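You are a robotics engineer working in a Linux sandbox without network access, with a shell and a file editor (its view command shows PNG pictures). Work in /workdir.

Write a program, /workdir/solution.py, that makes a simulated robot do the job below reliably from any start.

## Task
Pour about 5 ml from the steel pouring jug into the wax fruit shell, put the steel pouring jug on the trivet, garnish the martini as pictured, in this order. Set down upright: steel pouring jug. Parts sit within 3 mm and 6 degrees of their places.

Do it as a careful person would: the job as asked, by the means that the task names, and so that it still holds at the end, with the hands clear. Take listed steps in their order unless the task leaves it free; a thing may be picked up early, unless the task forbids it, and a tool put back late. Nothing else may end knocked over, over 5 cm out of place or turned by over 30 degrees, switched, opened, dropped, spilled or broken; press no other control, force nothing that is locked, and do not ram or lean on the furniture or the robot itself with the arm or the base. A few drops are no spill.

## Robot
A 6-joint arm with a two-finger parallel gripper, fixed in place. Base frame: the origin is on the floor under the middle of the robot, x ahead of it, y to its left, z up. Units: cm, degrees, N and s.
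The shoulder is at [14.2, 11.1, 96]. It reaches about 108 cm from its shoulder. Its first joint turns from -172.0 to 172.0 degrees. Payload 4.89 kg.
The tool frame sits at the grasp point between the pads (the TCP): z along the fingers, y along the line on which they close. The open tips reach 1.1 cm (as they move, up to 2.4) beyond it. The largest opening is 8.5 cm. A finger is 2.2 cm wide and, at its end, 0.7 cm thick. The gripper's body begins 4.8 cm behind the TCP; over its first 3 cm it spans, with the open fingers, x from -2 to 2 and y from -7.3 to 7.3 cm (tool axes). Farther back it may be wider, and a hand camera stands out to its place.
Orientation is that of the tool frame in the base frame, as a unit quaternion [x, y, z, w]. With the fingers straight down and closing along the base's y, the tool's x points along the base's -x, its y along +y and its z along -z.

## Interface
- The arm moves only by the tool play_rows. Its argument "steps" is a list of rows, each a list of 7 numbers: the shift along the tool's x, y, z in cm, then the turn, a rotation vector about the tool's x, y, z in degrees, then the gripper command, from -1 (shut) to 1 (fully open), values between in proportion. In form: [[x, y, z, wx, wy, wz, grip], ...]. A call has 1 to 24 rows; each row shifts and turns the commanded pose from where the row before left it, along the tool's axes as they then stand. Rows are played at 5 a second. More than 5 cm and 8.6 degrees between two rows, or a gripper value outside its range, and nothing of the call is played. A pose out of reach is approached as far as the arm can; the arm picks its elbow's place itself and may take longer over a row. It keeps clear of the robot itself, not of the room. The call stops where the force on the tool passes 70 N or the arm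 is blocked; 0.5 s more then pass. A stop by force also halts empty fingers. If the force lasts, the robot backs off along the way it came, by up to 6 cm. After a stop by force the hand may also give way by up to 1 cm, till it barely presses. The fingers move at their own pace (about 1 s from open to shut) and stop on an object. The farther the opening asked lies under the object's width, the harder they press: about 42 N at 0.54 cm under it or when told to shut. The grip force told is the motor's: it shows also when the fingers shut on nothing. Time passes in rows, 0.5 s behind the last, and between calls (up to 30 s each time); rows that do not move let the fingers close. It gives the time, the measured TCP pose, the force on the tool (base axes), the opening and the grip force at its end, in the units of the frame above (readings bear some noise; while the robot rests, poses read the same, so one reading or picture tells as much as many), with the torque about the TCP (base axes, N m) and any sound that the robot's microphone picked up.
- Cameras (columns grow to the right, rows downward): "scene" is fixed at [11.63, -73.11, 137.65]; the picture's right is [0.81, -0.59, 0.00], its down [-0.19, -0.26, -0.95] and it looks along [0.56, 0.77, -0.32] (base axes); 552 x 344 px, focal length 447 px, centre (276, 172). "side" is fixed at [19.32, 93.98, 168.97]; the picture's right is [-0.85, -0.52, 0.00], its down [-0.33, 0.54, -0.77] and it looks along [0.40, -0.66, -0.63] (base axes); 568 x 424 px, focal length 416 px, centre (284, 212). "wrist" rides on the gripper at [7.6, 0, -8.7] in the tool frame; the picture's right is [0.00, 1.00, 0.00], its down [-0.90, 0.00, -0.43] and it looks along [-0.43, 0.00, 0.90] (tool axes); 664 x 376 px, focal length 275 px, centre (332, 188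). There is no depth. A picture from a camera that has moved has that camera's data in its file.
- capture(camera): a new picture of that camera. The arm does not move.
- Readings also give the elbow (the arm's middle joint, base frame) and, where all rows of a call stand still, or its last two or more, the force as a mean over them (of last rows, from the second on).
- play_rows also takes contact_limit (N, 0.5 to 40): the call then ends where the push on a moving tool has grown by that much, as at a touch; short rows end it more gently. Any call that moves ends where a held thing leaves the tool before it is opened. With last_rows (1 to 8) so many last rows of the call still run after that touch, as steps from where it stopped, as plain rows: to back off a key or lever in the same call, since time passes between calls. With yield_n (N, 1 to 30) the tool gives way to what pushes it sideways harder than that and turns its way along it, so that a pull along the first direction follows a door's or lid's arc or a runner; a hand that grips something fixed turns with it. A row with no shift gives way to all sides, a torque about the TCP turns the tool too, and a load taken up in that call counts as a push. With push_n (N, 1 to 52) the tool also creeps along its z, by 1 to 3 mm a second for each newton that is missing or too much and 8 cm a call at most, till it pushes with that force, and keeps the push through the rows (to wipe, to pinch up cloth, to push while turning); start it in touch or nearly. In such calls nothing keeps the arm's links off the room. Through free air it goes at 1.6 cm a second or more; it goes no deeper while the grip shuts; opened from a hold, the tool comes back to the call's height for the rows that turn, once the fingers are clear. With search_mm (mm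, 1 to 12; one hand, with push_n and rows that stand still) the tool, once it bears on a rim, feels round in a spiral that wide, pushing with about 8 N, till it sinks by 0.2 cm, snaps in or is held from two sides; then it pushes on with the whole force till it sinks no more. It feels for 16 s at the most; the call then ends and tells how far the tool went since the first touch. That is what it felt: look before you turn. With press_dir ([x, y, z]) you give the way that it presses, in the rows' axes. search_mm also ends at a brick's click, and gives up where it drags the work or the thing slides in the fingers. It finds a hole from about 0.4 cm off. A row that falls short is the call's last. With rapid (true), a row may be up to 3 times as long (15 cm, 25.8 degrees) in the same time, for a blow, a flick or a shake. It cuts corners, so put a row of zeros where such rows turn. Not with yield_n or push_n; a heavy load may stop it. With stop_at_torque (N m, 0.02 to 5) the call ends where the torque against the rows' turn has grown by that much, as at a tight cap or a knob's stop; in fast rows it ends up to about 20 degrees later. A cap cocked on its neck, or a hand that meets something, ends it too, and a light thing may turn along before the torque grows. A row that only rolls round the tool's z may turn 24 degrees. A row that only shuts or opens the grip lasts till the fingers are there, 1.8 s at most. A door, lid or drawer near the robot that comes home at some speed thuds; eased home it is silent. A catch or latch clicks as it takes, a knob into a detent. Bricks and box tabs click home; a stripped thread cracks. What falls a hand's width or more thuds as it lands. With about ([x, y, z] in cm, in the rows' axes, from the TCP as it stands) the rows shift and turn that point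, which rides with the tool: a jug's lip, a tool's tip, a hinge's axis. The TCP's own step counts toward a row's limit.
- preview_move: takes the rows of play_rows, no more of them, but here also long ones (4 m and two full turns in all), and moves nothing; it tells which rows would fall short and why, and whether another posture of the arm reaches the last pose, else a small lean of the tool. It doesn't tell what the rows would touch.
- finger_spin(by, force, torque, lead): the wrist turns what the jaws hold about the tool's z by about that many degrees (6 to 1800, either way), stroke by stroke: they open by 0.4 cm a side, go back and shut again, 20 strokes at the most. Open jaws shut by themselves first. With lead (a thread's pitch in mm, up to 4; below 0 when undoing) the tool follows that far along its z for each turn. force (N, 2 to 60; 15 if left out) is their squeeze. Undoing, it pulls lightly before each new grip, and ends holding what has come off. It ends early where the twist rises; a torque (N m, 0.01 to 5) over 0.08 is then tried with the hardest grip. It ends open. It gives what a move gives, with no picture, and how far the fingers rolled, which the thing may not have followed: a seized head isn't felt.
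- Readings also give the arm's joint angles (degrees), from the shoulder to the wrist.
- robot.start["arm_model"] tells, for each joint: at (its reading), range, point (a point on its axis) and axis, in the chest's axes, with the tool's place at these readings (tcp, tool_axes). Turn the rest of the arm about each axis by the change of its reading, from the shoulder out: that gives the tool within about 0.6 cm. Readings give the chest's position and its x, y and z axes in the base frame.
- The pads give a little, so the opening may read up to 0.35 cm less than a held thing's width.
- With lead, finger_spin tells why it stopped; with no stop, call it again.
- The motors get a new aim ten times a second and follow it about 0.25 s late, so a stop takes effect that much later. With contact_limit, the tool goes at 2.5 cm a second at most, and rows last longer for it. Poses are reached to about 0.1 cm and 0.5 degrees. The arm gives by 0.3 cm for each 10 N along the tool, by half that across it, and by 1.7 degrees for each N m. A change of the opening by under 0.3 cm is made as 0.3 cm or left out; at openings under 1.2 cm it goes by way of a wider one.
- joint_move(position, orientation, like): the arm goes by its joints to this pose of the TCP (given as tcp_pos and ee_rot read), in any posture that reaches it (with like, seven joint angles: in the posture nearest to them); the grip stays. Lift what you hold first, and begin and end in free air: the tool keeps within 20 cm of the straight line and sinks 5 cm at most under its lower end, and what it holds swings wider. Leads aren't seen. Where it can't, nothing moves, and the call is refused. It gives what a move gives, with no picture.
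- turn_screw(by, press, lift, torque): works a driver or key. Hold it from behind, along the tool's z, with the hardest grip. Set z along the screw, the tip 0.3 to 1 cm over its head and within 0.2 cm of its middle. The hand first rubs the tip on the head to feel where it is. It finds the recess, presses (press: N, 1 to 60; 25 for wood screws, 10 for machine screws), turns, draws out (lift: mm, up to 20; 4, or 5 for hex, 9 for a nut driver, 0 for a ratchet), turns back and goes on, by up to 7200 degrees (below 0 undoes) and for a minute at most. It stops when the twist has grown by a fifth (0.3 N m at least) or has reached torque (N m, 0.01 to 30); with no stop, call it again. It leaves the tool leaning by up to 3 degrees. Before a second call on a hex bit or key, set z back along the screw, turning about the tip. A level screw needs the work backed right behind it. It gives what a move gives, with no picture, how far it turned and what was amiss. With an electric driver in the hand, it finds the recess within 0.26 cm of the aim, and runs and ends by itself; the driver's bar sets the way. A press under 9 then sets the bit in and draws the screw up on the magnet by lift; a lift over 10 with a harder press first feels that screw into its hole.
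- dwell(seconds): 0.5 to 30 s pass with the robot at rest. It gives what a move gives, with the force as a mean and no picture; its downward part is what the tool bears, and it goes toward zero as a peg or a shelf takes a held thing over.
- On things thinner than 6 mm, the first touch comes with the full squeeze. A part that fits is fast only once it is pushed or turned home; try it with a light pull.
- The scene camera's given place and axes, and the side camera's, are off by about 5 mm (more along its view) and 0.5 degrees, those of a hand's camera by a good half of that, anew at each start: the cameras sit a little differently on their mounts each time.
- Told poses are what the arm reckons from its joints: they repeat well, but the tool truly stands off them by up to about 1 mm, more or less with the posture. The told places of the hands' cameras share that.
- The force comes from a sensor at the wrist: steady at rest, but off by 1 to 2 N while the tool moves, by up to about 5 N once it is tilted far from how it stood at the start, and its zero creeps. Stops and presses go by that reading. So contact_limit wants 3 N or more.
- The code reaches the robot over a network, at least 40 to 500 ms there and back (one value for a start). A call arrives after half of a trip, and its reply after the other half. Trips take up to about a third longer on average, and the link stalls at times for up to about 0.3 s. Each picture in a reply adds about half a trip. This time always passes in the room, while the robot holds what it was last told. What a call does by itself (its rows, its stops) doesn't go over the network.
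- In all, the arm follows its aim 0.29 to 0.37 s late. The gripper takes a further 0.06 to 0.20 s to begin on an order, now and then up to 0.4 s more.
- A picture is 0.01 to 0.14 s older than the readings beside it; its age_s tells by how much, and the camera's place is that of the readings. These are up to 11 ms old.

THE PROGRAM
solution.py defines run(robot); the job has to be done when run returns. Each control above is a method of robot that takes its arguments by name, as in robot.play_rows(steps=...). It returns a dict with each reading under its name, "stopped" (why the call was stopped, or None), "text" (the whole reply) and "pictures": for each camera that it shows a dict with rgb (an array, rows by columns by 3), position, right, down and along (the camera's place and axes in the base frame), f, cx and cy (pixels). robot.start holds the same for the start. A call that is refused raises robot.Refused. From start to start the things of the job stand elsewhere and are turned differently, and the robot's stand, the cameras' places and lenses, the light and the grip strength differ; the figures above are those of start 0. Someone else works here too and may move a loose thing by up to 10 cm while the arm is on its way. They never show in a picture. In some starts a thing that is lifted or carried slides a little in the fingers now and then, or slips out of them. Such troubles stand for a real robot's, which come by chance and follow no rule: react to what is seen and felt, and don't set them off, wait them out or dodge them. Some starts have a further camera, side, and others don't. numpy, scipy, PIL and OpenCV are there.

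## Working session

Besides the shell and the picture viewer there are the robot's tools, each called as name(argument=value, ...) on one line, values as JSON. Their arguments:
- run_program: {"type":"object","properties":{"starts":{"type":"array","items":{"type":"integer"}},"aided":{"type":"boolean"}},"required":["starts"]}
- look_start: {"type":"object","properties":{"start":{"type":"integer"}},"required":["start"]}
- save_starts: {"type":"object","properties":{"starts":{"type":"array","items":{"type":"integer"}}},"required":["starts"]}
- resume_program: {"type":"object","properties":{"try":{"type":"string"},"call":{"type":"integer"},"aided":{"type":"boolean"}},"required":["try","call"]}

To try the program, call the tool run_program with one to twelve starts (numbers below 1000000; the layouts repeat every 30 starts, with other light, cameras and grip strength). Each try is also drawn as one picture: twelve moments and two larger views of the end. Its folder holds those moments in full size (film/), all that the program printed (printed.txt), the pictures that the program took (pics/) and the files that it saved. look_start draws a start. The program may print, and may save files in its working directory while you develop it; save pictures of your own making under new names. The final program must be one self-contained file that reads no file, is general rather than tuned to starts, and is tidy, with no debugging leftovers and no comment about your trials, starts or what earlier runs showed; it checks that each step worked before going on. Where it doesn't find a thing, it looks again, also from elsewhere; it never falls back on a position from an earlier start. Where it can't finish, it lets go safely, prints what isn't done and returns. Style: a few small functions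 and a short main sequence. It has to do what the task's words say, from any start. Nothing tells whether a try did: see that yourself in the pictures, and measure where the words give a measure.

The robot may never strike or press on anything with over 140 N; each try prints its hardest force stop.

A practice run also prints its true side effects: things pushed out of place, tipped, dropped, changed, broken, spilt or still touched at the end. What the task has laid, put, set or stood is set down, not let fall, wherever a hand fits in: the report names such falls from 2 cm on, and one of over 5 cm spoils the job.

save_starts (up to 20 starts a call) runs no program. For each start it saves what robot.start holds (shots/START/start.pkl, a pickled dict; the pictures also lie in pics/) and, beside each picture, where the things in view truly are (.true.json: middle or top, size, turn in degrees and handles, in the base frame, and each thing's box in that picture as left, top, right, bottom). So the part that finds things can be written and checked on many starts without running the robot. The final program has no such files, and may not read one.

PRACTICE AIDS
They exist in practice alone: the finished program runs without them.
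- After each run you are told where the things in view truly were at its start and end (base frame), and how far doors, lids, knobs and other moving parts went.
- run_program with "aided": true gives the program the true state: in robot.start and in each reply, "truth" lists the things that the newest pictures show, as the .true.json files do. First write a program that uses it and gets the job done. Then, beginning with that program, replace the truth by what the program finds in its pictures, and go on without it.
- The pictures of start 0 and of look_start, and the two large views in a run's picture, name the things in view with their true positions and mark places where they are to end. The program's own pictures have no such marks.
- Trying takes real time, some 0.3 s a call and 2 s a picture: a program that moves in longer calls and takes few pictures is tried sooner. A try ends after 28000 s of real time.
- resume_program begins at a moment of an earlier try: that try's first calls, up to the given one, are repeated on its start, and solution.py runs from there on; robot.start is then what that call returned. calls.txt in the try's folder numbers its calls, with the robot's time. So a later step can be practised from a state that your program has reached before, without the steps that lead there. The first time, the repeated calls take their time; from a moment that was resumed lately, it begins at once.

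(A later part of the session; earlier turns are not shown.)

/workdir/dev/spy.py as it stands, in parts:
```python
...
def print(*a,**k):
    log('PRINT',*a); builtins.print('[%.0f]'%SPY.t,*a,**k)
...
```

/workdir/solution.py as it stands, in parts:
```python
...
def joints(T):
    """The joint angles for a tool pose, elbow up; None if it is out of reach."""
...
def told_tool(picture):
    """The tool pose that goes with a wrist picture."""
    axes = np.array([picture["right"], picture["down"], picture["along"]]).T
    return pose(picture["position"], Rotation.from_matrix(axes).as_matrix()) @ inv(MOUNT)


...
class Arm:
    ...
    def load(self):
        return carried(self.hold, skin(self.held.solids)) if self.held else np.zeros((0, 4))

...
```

run_program(starts=[117,118,119,120,121,122,123,124,125,126,127,128], aided=false)

```text
start 117: the program ran to its end; ended at 797 s after 480 calls; force stops 0; side effects: none; picture: runs/030_start117/film.png
truly, at the start (base frame, cm): steel pouring jug middle [69.5, -8.5, 97.8], turned -161.0 degrees; wax fruit shell middle [64.4, 4.1, 91.1], turned -79.0 degrees; trivet top [81.5, -29.5, 91.8], turned -90.0 degrees; serving board middle [64.7, 21.8, 90.9], turned 98.0 degrees; martini candle middle [67.2, 77.0, 94.2], turned 178.0 degrees; shot glass candle middle [52.3, 57.3, 95.6], turned 88.0 degrees; wax cream swirl middle [66.1, 52.5, 92.4], turned 45.0 degrees; name sign middle [52.5, 47.5, 92.4], turned -90.0 degrees; wax jasmine blossom middle [46.9, 47.2, 91.0], turned 23.0 degrees; wax lime slice middle [54.0, 63.0, 92.4], turned -90.0 degrees; striped wax straw middle [69.5, 45.5, 94.2], turned -90.0 degrees
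truly, at the end (base frame, cm): steel pouring jug middle [79.5, -30.4, 99.6], turned 29.0 degrees; wax fruit shell middle [64.4, 4.1, 91.1], turned -79.0 degrees; trivet top [81.5, -29.5, 91.8], turned -90.0 degrees; serving board middle [64.7, 21.8, 90.9], turned 98.0 degrees; martini candle middle [64.4, 15.6, 99.8], turned 98.0 degrees; shot glass candle middle [60.9, 27.3, 95.3], turned 77.0 degrees; wax cream swirl middle [60.9, 27.2, 97.8], turned 16.0 degrees; name sign middle [52.5, 47.5, 92.4], turned -90.0 degrees; wax jasmine blossom middle [63.8, 37.9, 92.0], turned 153.0 degrees; wax lime slice middle [54.0, 63.0, 92.4], turned -90.0 degrees; striped wax straw middle [69.5, 45.5, 94.2], turned -90.0 degrees
truly, parts that move: kitchen scale tare button slides from 0 (shut) to 2 (open) mm: -0 at the start, -0 to -0 on the way, -0 at the end; garland stem turns from 0 (shut) to 70 (open) degrees: 0 at the start, 0 to 0.6 on the way, 0 at the end; hot plate dial turns from 0 (shut) to 240 (open) degrees: 0 at the start, 0 to 0 on the way, 0 at the end
the arm was held up on its way
the arm was held up on its way
the fingers missed the wax jasmine blossom
the fingers missed the wax jasmine blossom
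Not done: placing the wax jasmine blossom, placing the name sign, placing the striped wax straw, placing the wax lime slice, placing the wax fruit shell

start 118: the program ran to its end; ended at 1012 s after 620 calls; force stops 0; side effects: none; picture: runs/030_start118/film.png
truly, at the start (base frame, cm): steel pouring jug middle [62.8, -11.7, 97.8], turned 12.0 degrees; wax fruit shell middle [61.7, 2.6, 91.1], turned -73.0 degrees; trivet top [81.5, -34.5, 91.8], turned -90.0 degrees; serving board middle [58.0, 22.5, 90.9], turned -89.0 degrees; martini candle middle [63.6, 52.2, 99.9], turned 132.0 degrees; shot glass candle middle [63.2, 40.5, 95.6], turned -138.0 degrees; wax cream swirl middle [48.5, 38.3, 92.4], turned -167.0 degrees; name sign middle [51.6, 42.4, 92.4], turned -86.0 degrees; wax jasmine blossom middle [47.1, 61.8, 91.0], turned -144.0 degrees; wax lime slice middle [52.0, 58.0, 92.4], turned -86.0 degrees; striped wax straw middle [68.7, 41.6, 94.2], turned -86.0 degrees
truly, at the end (base frame, cm): steel pouring jug middle [79.3, -35.0, 99.6], turned 13.0 degrees; wax fruit shell middle [59.1, 26.1, 108.0], turned -92.0 degrees; trivet top [81.5, -34.5, 91.8], turned -90.0 degrees; serving board middle [57.9, 22.5, 90.9], turned -89.0 degrees; martini candle middle [59.0, 28.6, 99.8], turned -89.0 degrees; shot glass candle middle [61.0, 16.6, 95.3], turned 178.0 degrees; wax cream swirl middle [61.0, 16.5, 97.8], turned -179.0 degrees; name sign middle [53.8, 15.0, 92.8], turned -89.0 degrees; wax jasmine blossom middle [53.9, 21.6, 92.6], turned 32.0 degrees; wax lime slice middle [58.0, 31.0, 108.2], turned -91.0 degrees; striped wax straw middle [61.8, 29.8, 109.3], turned -99.0 degrees
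truly, parts that move: kitchen scale tare button slides from 0 (shut) to 2 (open) mm: -0 at the start, -0 to -0 on the way, -0 at the end; hot plate dial turns from 0 (shut) to 240 (open) degrees: 0 at the start, 0 to 0 on the way, 0 at the end
the steel pouring jug has slipped in the fingers
the arm was held up on its way
the fingers missed the name sign
Done.

start 119: the program ran to its end; ended at 831 s after 513 calls; force stops 0; side effects: none; picture: runs/030_start119/film.png
truly, at the start (base frame, cm): steel pouring jug middle [54.6, -1.5, 97.8], turned 24.0 degrees; wax fruit shell middle [57.2, 15.9, 91.1], turned -114.0 degrees; trivet top [76.5, -19.5, 91.8], turned -90.0 degrees; serving board middle [56.4, 33.6, 90.9], turned 80.0 degrees; martini candle middle [59.5, 68.9, 99.9], turned -15.0 degrees; shot glass candle middle [55.1, 58.5, 95.6], turned 27.0 degrees; wax cream swirl middle [42.3, 61.1, 91.6], turned 33.0 degrees; name sign middle [47.5, 57.5, 92.4], turned -90.0 degrees; wax jasmine blossom middle [42.0, 70.7, 91.0], turned 37.0 degrees; wax lime slice middle [49.0, 73.0, 92.4], turned -90.0 degrees; striped wax straw middle [64.5, 55.5, 94.2], turned -90.0 degrees
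truly, at the end (base frame, cm): steel pouring jug middle [75.3, -21.4, 99.6], turned 60.0 degrees; wax fruit shell middle [54.5, 30.2, 108.0], turned -126.0 degrees; trivet top [76.5, -19.5, 91.8], turned -90.0 degrees; serving board middle [56.3, 33.6, 90.9], turned 80.0 degrees; martini candle middle [54.1, 27.8, 99.8], turned 79.0 degrees; shot glass candle middle [54.4, 40.1, 95.3], turned 2.0 degrees; wax cream swirl middle [54.4, 40.0, 97.8], turned -75.0 degrees; name sign middle [61.8, 40.2, 92.8], turned -100.0 degrees; wax jasmine blossom middle [60.3, 33.8, 92.6], turned 35.0 degrees; wax lime slice middle [54.6, 25.2, 108.2], turned -100.0 degrees; striped wax straw middle [51.2, 27.2, 109.3], turned -130.0 degrees
truly, parts that move: hot plate dial turns from 0 (shut) to 240 (open) degrees: 0 at the start, 0 to 0 on the way, 0 at the end; kitchen scale tare button slides from 0 (shut) to 2 (open) mm: -0 at the start, -0 to -0 on the way, -0 at the end; garland stem turns from 0 (shut) to 70 (open) degrees: 0 at the start, 0 to 0 on the way, 0 at the end
Done.

start 120: the program ran to its end; ended at 929 s after 607 calls; force stops 0; side effects: none; picture: runs/030_start120/film.png
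truly, at the start (base frame, cm): steel pouring jug middle [66.4, -9.8, 97.8], turned -167.0 degrees; wax fruit shell middle [63.3, 5.3, 91.1], turned -75.0 degrees; trivet top [86.5, -29.5, 91.8], turned -90.0 degrees; serving board middle [63.7, 20.5, 90.9], turned -157.0 degrees; martini candle middle [70.6, 62.5, 99.9], turned 78.0 degrees; shot glass candle middle [68.3, 43.2, 95.6], turned -48.0 degrees; wax cream swirl middle [60.7, 47.3, 92.4], turned -26.0 degrees; name sign middle [57.0, 47.1, 92.4], turned -93.0 degrees; wax jasmine blossom middle [51.4, 60.9, 91.0], turned -121.0 degrees; wax lime slice middle [59.2, 62.5, 92.4], turned -93.0 degrees; striped wax straw middle [73.9, 44.3, 94.2], turned -93.0 degrees
truly, at the end (base frame, cm): steel pouring jug middle [84.4, -30.0, 99.6], turned 13.0 degrees; wax fruit shell middle [67.3, 20.9, 108.0], turned -42.0 degrees; trivet top [86.5, -29.5, 91.8], turned -90.0 degrees; serving board middle [63.7, 20.5, 90.9], turned -157.0 degrees; martini candle middle [69.6, 21.7, 99.8], turned -160.0 degrees; shot glass candle middle [59.3, 15.5, 95.3], turned -40.0 degrees; wax cream swirl middle [59.4, 15.4, 97.8], turned -119.0 degrees; name sign middle [55.1, 21.5, 92.8], turned -157.0 degrees; wax jasmine blossom middle [61.4, 23.9, 92.6], turned -38.0 degrees; wax lime slice middle [71.7, 23.3, 108.2], turned -161.0 degrees; striped wax straw middle [71.7, 19.5, 109.3], turned -132.0 degrees
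truly, parts that move: kitchen scale tare button slides from 0 (shut) to 2 (open) mm: -0 at the start, -0 to -0 on the way, -0 at the end; hot plate dial turns from 0 (shut) to 240 (open) degrees: 0 at the start, 0 to 0 on the way, 0 at the end
the wax jasmine blossom is not where it was
Done.

start 121: the program ran to its end; ended at 895 s after 546 calls; force stops 0; side effects: none; picture: runs/030_start121/film.png
truly, at the start (base frame, cm): steel pouring jug middle [54.0, -4.1, 97.8], turned 115.0 degrees; wax fruit shell middle [55.5, 13.3, 91.1], turned -104.0 degrees; trivet top [76.5, -19.5, 91.8], turned -90.0 degrees; serving board middle [54.1, 35.6, 90.9], turned 171.0 degrees; martini candle middle [62.7, 70.0, 99.9], turned -4.0 degrees; shot glass candle middle [51.5, 50.9, 95.6], turned -137.0 degrees; wax cream swirl middle [52.9, 59.4, 92.4], turned -110.0 degrees; name sign middle [46.6, 56.3, 92.4], turned -96.0 degrees; wax jasmine blossom middle [47.5, 65.3, 92.3], turned -96.0 degrees; wax lime slice middle [49.6, 71.6, 92.4], turned -96.0 degrees; striped wax straw middle [63.3, 52.6, 94.2], turned -96.0 degrees; trivet middle [76.5, -19.5, 90.9], turned -90.0 degrees; waxy teaspoon middle [77.1, 12.5, 90.7], turned -1.0 degrees
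truly, at the end (base frame, cm): steel pouring jug middle [75.0, -20.9, 99.6], turned 45.0 degrees; wax fruit shell middle [57.5, 33.8, 108.0], turned 174.0 degrees; trivet top [76.5, -19.5, 91.8], turned -90.0 degrees; serving board middle [54.1, 35.6, 90.9], turned 171.0 degrees; martini candle middle [60.0, 33.5, 99.8], turned 173.0 degrees; shot glass candle middle [47.8, 33.5, 95.3], turned -131.0 degrees; wax cream swirl middle [47.7, 33.5, 97.8], turned -165.0 degrees; name sign middle [47.3, 40.8, 92.8], turned -8.0 degrees; wax jasmine blossom middle [53.9, 39.7, 92.6], turned -129.0 degrees; wax lime slice middle [62.6, 34.2, 108.2], turned 174.0 degrees; striped wax straw middle [60.8, 30.5, 109.3], turned -101.0 degrees
truly, parts that move: hot plate dial turns from 0 (shut) to 240 (open) degrees: 0 at the start, 0 to 0 on the way, 0 at the end; kitchen scale tare button slides from 0 (shut) to 2 (open) mm: -0 at the start, -0 to -0 on the way, -0 at the end; garland stem turns from 0 (shut) to 70 (open) degrees: 0 at the start, 0 to 0 on the way, 0 at the end
the martini candle has slipped in the fingers
Done.

start 122: the program ran to its end; ended at 852 s after 498 calls; force stops 0; side effects: none; picture: runs/030_start122/film.png
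truly, at the start (base frame, cm): steel pouring jug middle [63.6, -21.1, 97.8], turned 32.0 degrees; wax fruit shell middle [62.8, 0.3, 91.1], turned -73.0 degrees; trivet top [86.5, -34.5, 91.8], turned -90.0 degrees; serving board middle [63.4, 18.1, 90.9], turned -97.0 degrees; martini candle middle [72.1, 50.3, 99.9], turned 79.0 degrees; shot glass candle middle [62.8, 50.6, 95.6], turned 86.0 degrees; wax cream swirl middle [73.1, 41.6, 92.4], turned 83.0 degrees; name sign middle [56.7, 41.3, 92.4], turned -93.0 degrees; wax jasmine blossom middle [57.2, 50.3, 92.3], turned -93.0 degrees; wax lime slice middle [59.1, 56.7, 92.4], turned -93.0 degrees; striped wax straw middle [73.5, 38.3, 94.2], turned -93.0 degrees
truly, at the end (base frame, cm): steel pouring jug middle [84.3, -35.1, 99.6], turned 15.0 degrees; wax fruit shell middle [65.1, 21.3, 108.0], turned -104.0 degrees; trivet top [86.5, -34.5, 91.8], turned -90.0 degrees; serving board middle [63.4, 18.0, 90.9], turned -97.0 degrees; martini candle middle [65.5, 23.7, 99.8], turned -98.0 degrees; shot glass candle middle [65.7, 11.7, 95.3], turned 79.0 degrees; wax cream swirl middle [65.7, 11.6, 97.8], turned 31.0 degrees; name sign middle [58.4, 11.1, 92.8], turned -97.0 degrees; wax jasmine blossom middle [59.3, 17.7, 92.6], turned -157.0 degrees; wax lime slice middle [64.8, 26.3, 108.2], turned -99.0 degrees; striped wax straw middle [68.4, 24.5, 109.3], turned -87.0 degrees
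truly, parts that move: kitchen scale tare button slides from 0 (shut) to 2 (open) mm: -0 at the start, -0 to -0 on the way, -0 at the end; hot plate dial turns from 0 (shut) to 240 (open) degrees: 0 at the start, 0 to 0 on the way, 0 at the end
Done.

start 123: the program ran to its end; ended at 878 s after 472 calls; force stops 0; side effects: none; picture: runs/030_start123/film.png
truly, at the start (base frame, cm): steel pouring jug middle [73.8, -4.6, 97.8], turned 103.0 degrees; wax fruit shell middle [65.4, 10.6, 91.1], turned -107.0 degrees; trivet top [86.5, -24.5, 91.8], turned -90.0 degrees; serving board middle [68.0, 29.0, 90.9], turned -105.0 degrees; martini candle middle [69.1, 70.0, 99.9], turned -88.0 degrees; shot glass candle middle [68.8, 48.6, 95.6], turned -70.0 degrees; wax cream swirl middle [73.6, 60.9, 92.4], turned 11.0 degrees; name sign middle [57.7, 52.4, 92.4], turned -90.0 degrees; wax jasmine blossom middle [54.0, 55.9, 91.5], turned -140.0 degrees; wax lime slice middle [59.2, 67.9, 92.4], turned -90.0 degrees; striped wax straw middle [74.6, 50.4, 94.2], turned -90.0 degrees
truly, at the end (base frame, cm): steel pouring jug middle [85.6, -26.4, 99.6], turned 61.0 degrees; wax fruit shell middle [70.3, 32.1, 108.0], turned -106.0 degrees; trivet top [86.5, -24.5, 91.8], turned -90.0 degrees; serving board middle [68.0, 29.1, 90.9], turned -105.0 degrees; martini candle middle [70.8, 34.6, 99.8], turned -103.0 degrees; shot glass candle middle [69.4, 22.5, 95.3], turned -101.0 degrees; wax cream swirl middle [69.4, 22.5, 97.8], turned 30.0 degrees; name sign middle [62.0, 22.9, 92.8], turned -105.0 degrees; wax jasmine blossom middle [63.9, 29.4, 92.6], turned -105.0 degrees; wax lime slice middle [70.2, 37.3, 108.2], turned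 -104.0 degrees; striped wax straw middle [73.7, 35.1, 109.3], turned -90.0 degrees
truly, parts that move: kitchen scale tare button slides from 0 (shut) to 2 (open) mm: -0 at the start, -0 to -0 on the way, -0 at the end; garland stem turns from 0 (shut) to 70 (open) degrees: 0 at the start, 0 to 0 on the way, 0 at the end; garland stem turns from 0 (shut) to 70 (open) degrees: 0 at the start, 0 to 0 on the way, 0 at the end; garland stem turns from 0 (shut) to 70 (open) degrees: 0.2 at the start, 0.2 to 0.2 on the way, 0.2 at the end; hot plate dial turns from 0 (shut) to 240 (open) degrees: 0 at the start, 0 to 0 on the way, 0 at the end; garland stem turns from 0 (shut) to 70 (open) degrees: 0.6 at the start, 0.6 to 0.6 on the way, 0.6 at the end; garland stem turns from 0 (shut) to 70 (open) degrees: 0 at the start, 0 to 0 on the way, 0 at the end
Done.

start 124: the program ran to its end; ended at 867 s after 542 calls; force stops 0; side effects: none; picture: runs/030_start124/film.png
truly, at the start (base frame, cm): steel pouring jug middle [43.7, -19.9, 97.8], turned 19.0 degrees; wax fruit shell middle [47.8, -2.0, 91.1], turned -84.0 degrees; trivet top [66.5, -34.5, 91.8], turned -90.0 degrees; serving board middle [44.9, 17.3, 90.9], turned 22.0 degrees; martini candle middle [53.2, 72.4, 94.2], turned -3.0 degrees; shot glass candle middle [41.1, 30.2, 92.0], turned -4.0 degrees; wax cream swirl middle [47.7, 38.1, 92.4], turned -3.0 degrees; name sign middle [37.3, 42.6, 92.4], turned -92.0 degrees; wax jasmine blossom middle [40.2, 61.6, 91.5], turned -126.0 degrees; wax lime slice middle [39.4, 58.0, 92.4], turned -92.0 degrees; striped wax straw middle [54.3, 40.0, 94.2], turned -92.0 degrees; waxy teaspoon middle [67.1, -2.5, 90.7], turned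 -1.0 degrees; martini leaflet middle [71.8, 33.0, 103.3], turned -85.0 degrees
truly, at the end (base frame, cm): steel pouring jug middle [65.3, -36.3, 99.6], turned 59.0 degrees; wax fruit shell middle [41.1, 17.2, 108.0], turned 22.0 degrees; trivet top [66.5, -34.5, 91.8], turned -90.0 degrees; serving board middle [44.8, 17.4, 90.9], turned 21.0 degrees; martini candle middle [38.8, 16.4, 99.8], turned 21.0 degrees; shot glass candle middle [49.3, 22.3, 95.3], turned -78.0 degrees; wax cream swirl middle [49.3, 22.3, 97.8], turned -1.0 degrees; name sign middle [53.4, 16.2, 92.8], turned -158.0 degrees; wax jasmine blossom middle [47.1, 14.0, 92.6], turned 142.0 degrees; wax lime slice middle [36.9, 14.5, 108.2], turned -158.0 degrees; striped wax straw middle [36.7, 18.5, 109.3], turned -130.0 degrees; martini leaflet middle [71.8, 33.0, 103.3], turned -85.0 degrees; garnish board middle [46.1, 48.8, 90.7], turned -92.0 degrees
truly, parts that move: kitchen scale tare button slides from 0 (shut) to 2 (open) mm: -0 at the start, -0 to -0 on the way, -0 at the end; hot plate dial turns from 0 (shut) to 240 (open) degrees: 0 at the start, 0 to 0 on the way, 0 at the end; garland stem turns from 0 (shut) to 70 (open) degrees: 0 at the start, -0.1 to 0 on the way, -0.1 at the end; garland stem turns from 0 (shut) to 70 (open) degrees: 0.2 at the start, 0.2 to 0.2 on the way, 0.2 at the end; garland stem turns from 0 (shut) to 70 (open) degrees: 0 at the start, 0 to 0 on the way, 0 at the end
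Done.

start 125: the program ran to its end; ended at 910 s after 529 calls; force stops 0; side effects: none; picture: runs/030_start125/film.png
truly, at the start (base frame, cm): steel pouring jug middle [51.6, 1.4, 97.8], turned -45.0 degrees; wax fruit shell middle [49.6, 14.8, 91.1], turned -90.0 degrees; trivet top [71.5, -19.5, 91.8], turned -90.0 degrees; serving board middle [52.9, 35.0, 90.9], turned -103.0 degrees; martini candle middle [62.2, 75.2, 99.9], turned -81.0 degrees; shot glass candle middle [47.9, 52.5, 95.6], turned 171.0 degrees; wax cream swirl middle [48.5, 65.9, 92.4], turned 101.0 degrees; name sign middle [42.5, 57.5, 92.4], turned -90.0 degrees; wax jasmine blossom middle [38.7, 68.9, 92.0], turned 41.0 degrees; wax lime slice middle [44.0, 73.0, 92.4], turned -90.0 degrees; striped wax straw middle [59.5, 55.5, 94.2], turned -90.0 degrees
truly, at the end (base frame, cm): steel pouring jug middle [70.1, -21.0, 99.6], turned 46.0 degrees; wax fruit shell middle [54.9, 38.1, 108.0], turned -104.0 degrees; trivet top [71.5, -19.5, 91.8], turned -90.0 degrees; serving board middle [53.0, 34.9, 90.9], turned -103.0 degrees; martini candle middle [55.5, 40.5, 99.8], turned -102.0 degrees; shot glass candle middle [54.5, 28.4, 95.3], turned 129.0 degrees; wax cream swirl middle [54.5, 28.4, 97.8], turned 45.0 degrees; name sign middle [47.2, 28.6, 92.8], turned -103.0 degrees; wax jasmine blossom middle [48.8, 35.1, 92.6], turned -43.0 degrees; wax lime slice middle [55.0, 43.1, 108.2], turned -103.0 degrees; striped wax straw middle [58.6, 41.1, 109.3], turned -102.0 degrees
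truly, parts that move: hot plate dial turns from 0 (shut) to 240 (open) degrees: 0 at the start, 0 to 0 on the way, 0 at the end; kitchen scale tare button slides from 0 (shut) to 2 (open) mm: -0 at the start, -0 to -0 on the way, -0 at the end; garland stem turns from 0 (shut) to 70 (open) degrees: 0 at the start, 0 to 0 on the way, 0 at the end
Done.

start 126: the program ran to its end; ended at 873 s after 530 calls; force stops 0; side effects: none; picture: runs/030_start126/film.png
truly, at the start (base frame, cm): steel pouring jug middle [65.5, -14.0, 97.8], turned 92.0 degrees; wax fruit shell middle [61.8, -1.5, 91.1], turned -74.0 degrees; trivet top [81.5, -34.5, 91.8], turned -90.0 degrees; serving board middle [59.2, 16.3, 90.9], turned 147.0 degrees; martini candle middle [67.5, 59.8, 99.9], turned -116.0 degrees; shot glass candle middle [57.2, 39.2, 95.6], turned -159.0 degrees; wax cream swirl middle [47.2, 60.1, 91.7], turned 179.0 degrees; name sign middle [52.3, 43.0, 92.4], turned -90.0 degrees; wax jasmine blossom middle [52.3, 52.0, 92.3], turned -90.0 degrees; wax lime slice middle [53.8, 58.5, 92.4], turned -90.0 degrees; striped wax straw middle [69.3, 41.0, 94.2], turned -90.0 degrees
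truly, at the end (base frame, cm): steel pouring jug middle [79.5, -35.0, 99.6], turned 14.0 degrees; wax fruit shell middle [61.4, 13.1, 108.0], turned -93.0 degrees; trivet top [81.5, -34.5, 91.8], turned -90.0 degrees; serving board middle [59.2, 16.2, 90.9], turned 147.0 degrees; martini candle middle [63.5, 11.8, 99.8], turned 147.0 degrees; shot glass candle middle [52.5, 17.0, 95.3], turned -178.0 degrees; wax cream swirl middle [52.5, 17.0, 97.8], turned 61.0 degrees; name sign middle [55.3, 23.9, 92.8], turned -33.0 degrees; wax jasmine blossom middle [60.7, 20.0, 92.6], turned -93.0 degrees; wax lime slice middle [66.2, 11.3, 108.2], turned 148.0 degrees; striped wax straw middle [63.0, 8.8, 109.3], turned -137.0 degrees
truly, parts that move: kitchen scale tare button slides from 0 (shut) to 2 (open) mm: -0 at the start, -0 to -0 on the way, -0 at the end; hot plate dial turns from 0 (shut) to 240 (open) degrees: 0 at the start, 0 to 0 on the way, 0 at the end
Done.

start 127: the program ran to its end; ended at 1044 s after 572 calls; force stops 0; side effects: none; picture: runs/030_start127/film.png
truly, at the start (base frame, cm): steel pouring jug middle [68.3, -9.8, 97.8], turned -6.0 degrees; wax fruit shell middle [66.8, 6.9, 91.1], turned -93.0 degrees; trivet top [86.5, -29.5, 91.8], turned -90.0 degrees; serving board middle [64.6, 30.0, 90.9], turned 166.0 degrees; martini candle middle [72.6, 76.3, 94.2], turned 21.0 degrees; shot glass candle middle [73.5, 52.9, 95.6], turned 73.0 degrees; wax cream swirl middle [52.5, 64.3, 91.7], turned 151.0 degrees; name sign middle [57.5, 47.5, 92.4], turned -90.0 degrees; wax jasmine blossom middle [51.9, 50.5, 91.0], turned -80.0 degrees; wax lime slice middle [59.0, 63.0, 92.4], turned -90.0 degrees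; striped wax straw middle [74.5, 45.5, 94.2], turned -90.0 degrees
truly, at the end (base frame, cm): steel pouring jug middle [84.5, -29.8, 99.6], turned 14.0 degrees; wax fruit shell middle [67.8, 27.9, 108.0], turned -20.0 degrees; trivet top [86.5, -29.5, 91.8], turned -90.0 degrees; serving board middle [64.7, 30.0, 90.9], turned 166.0 degrees; martini candle middle [70.2, 27.3, 99.8], turned 165.0 degrees; shot glass candle middle [58.1, 28.6, 95.3], turned 59.0 degrees; wax cream swirl middle [58.1, 28.5, 97.8], turned 60.0 degrees; name sign middle [58.4, 36.0, 92.8], turned -14.0 degrees; wax jasmine blossom middle [64.9, 34.2, 92.6], turned 43.0 degrees; wax lime slice middle [72.9, 27.6, 108.2], turned 165.0 degrees; striped wax straw middle [70.6, 24.3, 109.3], turned -122.0 degrees
truly, parts that move: kitchen scale tare button slides from 0 (shut) to 2 (open) mm: -0 at the start, -0 to -0 on the way, -0 at the end; hot plate dial turns from 0 (shut) to 240 (open) degrees: 0 at the start, 0 to 0 on the way, 0 at the end
Done.

start 128: the program ran to its end; ended at 1023 s after 556 calls; force stops 0; side effects: none; picture: runs/030_start128/film.png
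truly, at the start (base frame, cm): steel pouring jug middle [49.0, 1.0, 97.8], turned -28.0 degrees; wax fruit shell middle [44.4, 16.8, 91.1], turned -76.0 degrees; trivet top [66.5, -19.5, 91.8], turned -90.0 degrees; serving board middle [48.0, 34.6, 90.9], turned -72.0 degrees; martini candle middle [56.0, 76.5, 99.9], turned -176.0 degrees; shot glass candle middle [54.7, 47.5, 92.1], turned 177.0 degrees; wax cream swirl middle [45.5, 72.9, 92.4], turned 95.0 degrees; name sign middle [37.4, 59.7, 92.4], turned -92.0 degrees; wax jasmine blossom middle [37.8, 68.6, 92.3], turned -92.0 degrees; wax lime slice middle [39.5, 75.1, 92.4], turned -92.0 degrees; striped wax straw middle [54.3, 56.9, 94.2], turned -92.0 degrees; waxy teaspoon middle [67.1, 12.5, 90.7], turned -1.0 degrees; martini leaflet middle [71.6, 45.2, 103.3], turned -90.0 degrees
truly, at the end (base frame, cm): steel pouring jug middle [66.6, -21.6, 99.6], turned 91.0 degrees; wax fruit shell middle [47.9, 38.4, 108.0], turned -71.0 degrees; trivet top [66.5, -19.5, 91.8], turned -90.0 degrees; serving board middle [48.0, 34.7, 90.9], turned -73.0 degrees; martini candle middle [47.3, 40.8, 99.8], turned -74.0 degrees; shot glass candle middle [52.6, 29.9, 95.3], turned 126.0 degrees; wax cream swirl middle [52.6, 30.0, 97.8], turned 61.0 degrees; name sign middle [46.2, 26.3, 92.8], turned -73.0 degrees; wax jasmine blossom middle [44.4, 32.8, 92.6], turned 167.0 degrees; wax lime slice middle [45.7, 43.0, 108.2], turned -74.0 degrees; striped wax straw middle [49.6, 42.8, 109.3], turned -94.0 degrees; waxy teaspoon middle [67.1, 12.5, 90.7], turned -1.0 degrees; martini leaflet middle [71.6, 45.2, 103.3], turned -90.0 degrees
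truly, parts that move: hot plate dial turns from 0 (shut) to 240 (open) degrees: 0 at the start, 0 to 0 on the way, 0 at the end; kitchen scale tare button slides from 0 (shut) to 2 (open) mm: -0 at the start, -0 to -0 on the way, -0 at the end; garland stem turns from 0 (shut) to 70 (open) degrees: 0 at the start, 0 to 0.2 on the way, 0.2 at the end
the shot glass candle did not come up
Done.
```

```bash
cd /workdir && md5sum solution.py keep/final_a.py && ls runs/030_start117 && ls runs/030_start117/pics | wc -l && cat runs/030_start117/printed.txt && tail -n 150 runs/030_start117/calls.txt | cut -c1-200
```

```text
bd6b324875470002e3b23b643adc3623  solution.py
bd6b324875470002e3b23b643adc3623  keep/final_a.py
calls.txt
film
film.png
pics
printed.txt
solution.py
380
the arm was held up on its way
the arm was held up on its way
the fingers missed the wax jasmine blossom
the fingers missed the wax jasmine blossom
Not done: placing the wax jasmine blossom, placing the name sign, placing the striped wax straw, placing the wax lime slice, placing the wax fruit shell
331 578.8 s play_rows
332 578.9 s capture
333 580.0 s play_rows
334 580.1 s capture
335 581.2 s play_rows
336 581.2 s capture
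337 584.2 s play_rows
338 584.3 s capture
339 585.4 s play_rows
340 585.4 s capture
341 587.5 s play_rows
342 587.5 s capture
343 590.4 s play_rows
344 592.1 s play_rows
345 592.1 s capture
346 593.6 s play_rows
347 593.6 s capture
348 594.8 s play_rows
349 594.8 s capture
350 598.1 s play_rows
351 599.6 s play_rows
352 601.1 s play_rows
353 601.1 s capture
354 603.9 s play_rows
355 603.9 s capture
356 605.6 s play_rows
357 605.7 s capture
358 607.0 s play_rows
359 607.1 s capture
360 608.5 s play_rows
361 609.4 s play_rows
362 614.9 s play_rows
363 617.6 s play_rows
364 618.7 s play_rows
365 620.2 s play_rows
366 621.4 s play_rows
367 621.5 s capture
368 622.6 s play_rows
369 622.6 s capture
370 623.8 s play_rows
371 623.8 s capture
372 627.2 s play_rows
373 627.3 s capture
374 628.4 s play_rows
375 628.5 s capture
376 629.6 s play_rows
377 629.6 s capture
378 633.6 s play_rows
379 635.3 s play_rows
380 635.3 s capture
381 636.8 s play_rows
382 636.9 s capture
383 638.0 s play_rows
384 638.0 s capture
385 640.5 s play_rows
386 642.6 s play_rows
387 644.5 s play_rows
388 644.5 s capture
389 650.0 s play_rows
390 650.9 s play_rows
391 652.4 s play_rows
392 654.0 s play_rows
393 654.1 s capture
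394 655.2 s play_rows
395 655.3 s capture
396 656.4 s play_rows
397 656.5 s capture
398 661.1 s play_rows
399 661.1 s capture
400 662.5 s play_rows
401 662.5 s capture
402 663.9 s play_rows
403 663.9 s capture
404 675.2 s play_rows
405 675.3 s capture
406 676.4 s play_rows
407 676.5 s capture
408 677.6 s play_rows
409 677.6 s capture
410 682.2 s play_rows
411 682.2 s capture
412 683.5 s play_rows
413 683.6 s capture
414 685.1 s play_rows
415 685.1 s capture
416 695.9 s play_rows
417 695.9 s capture
418 697.1 s play_rows
419 697.2 s capture
420 699.2 s play_rows
421 699.2 s capture
422 704.8 s play_rows
423 704.9 s capture
424 706.9 s play_rows
425 707.0 s capture
426 708.1 s play_rows
427 708.2 s capture
428 712.3 s play_rows
429 718.7 s play_rows
430 719.8 s play_rows
431 719.8 s capture
432 721.3 s play_rows
433 721.4 s capture
434 722.5 s play_rows
435 722.5 s capture
436 725.4 s play_rows
437 726.3 s play_rows
438 727.8 s play_rows
439 730.3 s play_rows
440 730.3 s capture
441 731.4 s play_rows
442 731.5 s capture
443 732.6 s play_rows
444 732.7 s capture
445 739.2 s play_rows
446 739.3 s capture
447 740.6 s play_rows
448 740.7 s capture
449 742.0 s play_rows
450 742.1 s capture
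451 752.8 s play_rows
452 752.9 s capture
453 754.2 s play_rows
454 754.2 s capture
455 755.4 s play_rows
456 755.4 s capture
457 759.8 s play_rows
458 759.9 s capture
459 761.2 s play_rows
460 761.2 s capture
461 762.6 s play_rows
462 762.6 s capture
463 769.9 s play_rows
464 769.9 s capture
465 771.0 s play_rows
466 771.1 s capture
467 772.2 s play_rows
468 772.3 s capture
469 776.3 s play_rows
470 781.8 s play_rows
471 783.0 s play_rows
472 783.1 s capture
473 784.4 s play_rows
474 784.7 s capture
475 786.7 s play_rows
476 786.8 s capture
477 789.7 s play_rows
478 791.5 s play_rows
479 793.0 s play_rows
480 797.3 s play_rows
```

View /workdir/runs/030_start117/film.png

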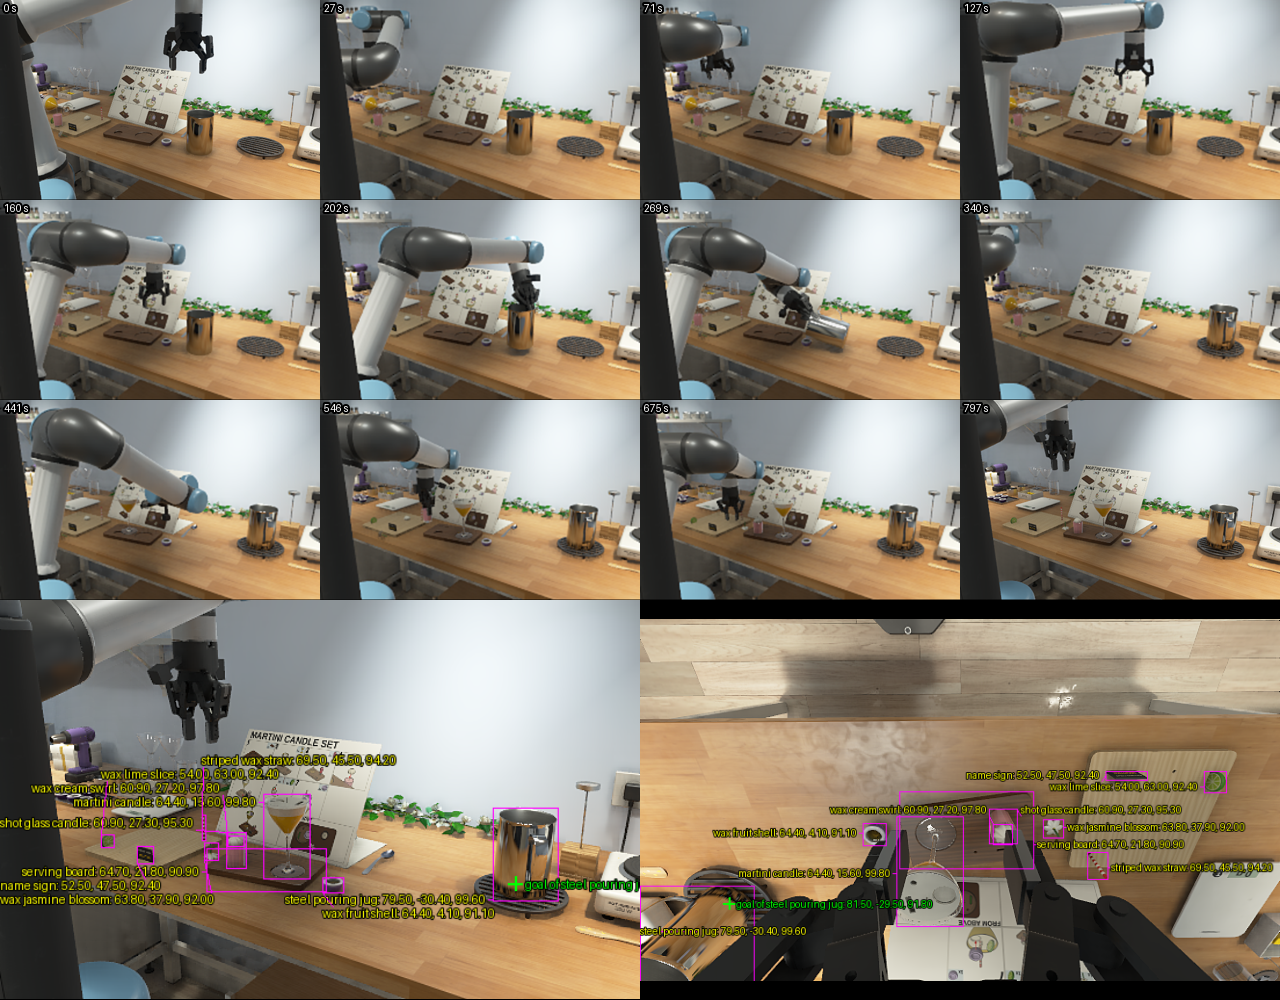

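```bash
cd /workdir && ls runs/030_start117/pics | tail -n 90 | grep png | tr '\n' ' '; python - <<'E'
import json,glob,numpy as np
np.set_printoptions(precision=2,suppress=True,linewidth=200)
import solution as S
fs=sorted(glob.glob('runs/030_start117/pics/*wrist.json'))
print(json.load(open(fs[-1])))
for f in fs[-45:]:
    p=json.load(open(f)); T=S.told_tool(p); print(f.split('/')[-1],T[:3,3],T[:3,2],S.joints(T))
E
```

```text
414_wrist.png 416_wrist.png 419_wrist.png 421_wrist.png 424_wrist.png 428_wrist.png 433_wrist.png 435_wrist.png 437_wrist.png 439_wrist.png 441_wrist.png 443_wrist.png 446_wrist.png 448_wrist.png 450_wrist.png 452_wrist.png 454_wrist.png 456_wrist.png 458_wrist.png 460_wrist.png 462_wrist.png 464_wrist.png 466_wrist.png 468_wrist.png 473_wrist.png 475_wrist.png 477_wrist.png 482_wrist.png 484_wrist.png 486_wrist.png 488_wrist.png 490_wrist.png 492_wrist.png 495_wrist.png 497_wrist.png 499_wrist.png 501_wrist.png 503_wrist.png 505_wrist.png 507_wrist.png 509_wrist.png 511_wrist.png 515_wrist.png 517_wrist.png 519_wrist.png {'position': [65.83, 42.73, 106.59], 'right': [0.7109, -0.6932, 0.1192], 'down': [-0.6959, -0.6684, 0.2626], 'along': [-0.1024, -0.2697, -0.9575], 'f': 275.0, 'cx': 332.0, 'cy': 188.0, 'age_s': 0.021}
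414_wrist.json [43.41 53.55 98.27] [-0. -0. -1.] [ 43.27  23.39  85.2  108.4   90.1  -76.82]
416_wrist.json [50.76 54.15 96.02] [-0.01  0.   -1.  ] [ 39.28  30.78  77.45 108.11  89.57 -80.78]
419_wrist.json [49.02 55.52 97.2 ] [ 0.3  -0.46 -0.84] [ 51.57  38.98  65.12  92.08 121.36 -63.17]
421_wrist.json [38.42 49.71 96.65] [ 0.29 -0.47 -0.84] [ 55.72  26.06  86.08  97.4  120.24 -58.15]
424_wrist.json [44.54 51.1  96.49] [ 0.29 -0.47 -0.84] [ 52.15  31.23  78.76  97.11 121.02 -62.07]
428_wrist.json [45.72 49.36 96.77] [ 0.27 -0.49 -0.83] [ 50.43  30.62  79.29  96.27 121.3  -65.27]
433_wrist.json [63.13 42.54 97.32] [-0. -0. -1.] [ 25.82  31.65  74.07 105.53  89.96  -4.37]
435_wrist.json [69.28 38.31 99.54] [-0.  0. -1.] [ 20.71  34.83  65.62 100.24  89.86  -9.36]
437_wrist.json [69.85 31.03 97.34] [-0.  0. -1.] [ 14.99  31.28  74.66 105.79  89.85 -15.1 ]
439_wrist.json [ 59.36  49.16 105.87] [ 0.56 -0.32 -0.76] [ 43.93  29.37  76.86 119.38 128.35  69.49]
441_wrist.json [ 50.74  42.57 102.56] [ 0.56 -0.32 -0.77] [ 45.09  17.62  98.99 128.97 128.42  70.62]
443_wrist.json [ 49.4   31.84 105.87] [ 0.56 -0.32 -0.77] [ 37.24   4.02 111.8  133.86 126.27  61.14]
446_wrist.json [62.89 45.47 95.61] [-0. -0. -1.] [ 27.99  34.53  72.01 106.32  89.89  -2.34]
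448_wrist.json [68.98 41.32 97.89] [-0.  0. -1.] [ 22.96  37.29  64.02 101.12  89.82  -7.26]
450_wrist.json [69.6  33.98 95.72] [-0.  0. -1.] [ 17.36  33.38  73.77 107.15  89.84 -12.4 ]
452_wrist.json [ 49.34  44.8  109.08] [-0.  0. -1.] [33.52 16.18 78.98 95.12 89.97  3.74]
454_wrist.json [ 49.78  33.47 109.21] [-0.  0. -1.] [23.24  6.13 90.97 97.1  89.83 -6.53]
456_wrist.json [ 59.48  27.49 109.07] [-0.  0. -1.] [ 14.32  13.1   82.94  96.04  89.97 -16.  ]
458_wrist.json [59.3  44.31 95.57] [-0. -0. -1.] [ 28.58  29.85  79.59 109.15  89.97 -31.62]
460_wrist.json [66.61 43.66 97.77] [ 0.  0. -1.] [ 25.4   36.26  66.   102.35  89.9  -34.8 ]
462_wrist.json [70.75 37.73 95.65] [ 0.  0. -1.] [ 19.91  37.28  67.5  104.98  89.93 -40.3 ]
464_wrist.json [58.71 44.32 96.31] [-0. -0. -1.] [ 28.87  28.85  80.04 108.79  90.07 -31.26]
466_wrist.json [65.89 43.81 98.48] [-0. -0. -1.] [ 25.81  35.43  66.24 101.58  90.08 -34.32]
468_wrist.json [70.06 37.72 96.36] [-0. -0. -1.] [ 20.11  36.34  67.92 104.13  89.99 -40.02]
473_wrist.json [65.07 31.97 98.66] [ 0.24  0.06 -0.97] [ 17.08  20.04  94.46 128.68  90.47 151.16]
475_wrist.json [56.62 40.41 97.15] [ 0.24  0.06 -0.97] [ 27.9   18.37  99.16 131.38  93.27 161.62]
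477_wrist.json [62.15 37.54 96.81] [ 0.24  0.06 -0.97] [ 23.04  21.81  94.87 130.65  91.98 156.96]
482_wrist.json [70.34 36.52 95.8 ] [-0.   -0.34 -0.94] [ 25.    42.74  57.77  91.71 108.03 116.1 ]
484_wrist.json [63.66 34.27 98.93] [ 0.   -0.34 -0.94] [ 25.65  31.7   71.5   94.29 107.97 116.79]
486_wrist.json [57.07 36.53 95.78] [ 0.   -0.34 -0.94] [ 29.92  27.9   81.86  99.45 107.34 121.24]
488_wrist.json [ 54.61  44.43 108.58] [ 0.3   0.17 -0.94] [ 30.87  12.03  92.25 124.28  90.48   0.83]
490_wrist.json [ 55.21  33.19 106.96] [ 0.3   0.17 -0.94] [ 19.47   3.5  104.5  127.78  86.47  -9.81]
492_wrist.json [ 64.66  27.08 108.62] [ 0.3   0.17 -0.94] [ 10.31   9.95  94.41 123.23  83.5  -18.46]
495_wrist.json [59.66 44.21 95.24] [-0. -0. -1.] [ 28.36  30.27  79.43 109.44  89.96 -31.84]
497_wrist.json [67.   43.56 97.45] [-0.01 -0.   -1.  ] [ 25.2   36.95  65.23 101.89  89.92 -34.92]
499_wrist.json [71.11 37.52 95.25] [-0.01  0.   -1.  ] [ 19.62  37.98  66.78 104.45  89.84 -40.52]
501_wrist.json [ 44.93  44.75 108.96] [ 0.  0. -1.] [ 35.93  11.92  84.6   96.67  90.02 -24.21]
503_wrist.json [ 50.97  35.09 109.25] [-0.  0. -1.] [ 24.29   8.78  87.89  96.68  89.79 -35.8 ]
505_wrist.json [ 62.35  34.78 108.99] [-0.  0. -1.] [ 19.96  21.77  71.51  93.13  89.88 -40.17]
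507_wrist.json [59.6  43.97 95.56] [-0. -0. -1.] [ 28.26  29.8   79.73 109.45  90.11 -31.82]
509_wrist.json [66.91 43.38 97.71] [-0. -0. -1.] [ 25.16  36.57  65.49 101.86  90.08 -34.93]
511_wrist.json [71.07 37.35 95.57] [-0. -0. -1.] [ 19.58  37.64  66.93 104.41  90.04 -40.49]
515_wrist.json [65.46 31.9  98.66] [ 0.21  0.04 -0.98] [ 17.15  21.12  92.09 125.39  91.07 150.71]
517_wrist.json [56.91 40.28 97.23] [ 0.21  0.04 -0.98] [ 27.68  19.09  97.14 128.04  93.29 161.01]
519_wrist.json [62.49 37.63 96.81] [ 0.21  0.04 -0.98] [ 23.13  22.85  92.49 127.33  92.34 156.55]
```

```bash
cd /workdir && python - <<'E'
from PIL import Image,ImageDraw
ids=[416,424,428,433,435,441,448,460,466,477,497,519]
W,H=498,282
im=Image.new('RGB',(W*3,H*4))
for k,i in enumerate(ids):
    p=Image.open(f'runs/030_start117/pics/{i}_wrist.png').convert('RGB').resize((W,H)); ImageDraw.Draw(p).text((4,4),str(i),fill=(255,0,0)); im.paste(p,(k%3*W,k//3*H))
im.save('/tmp/m117.png')
E
```

```text
(no output)
```

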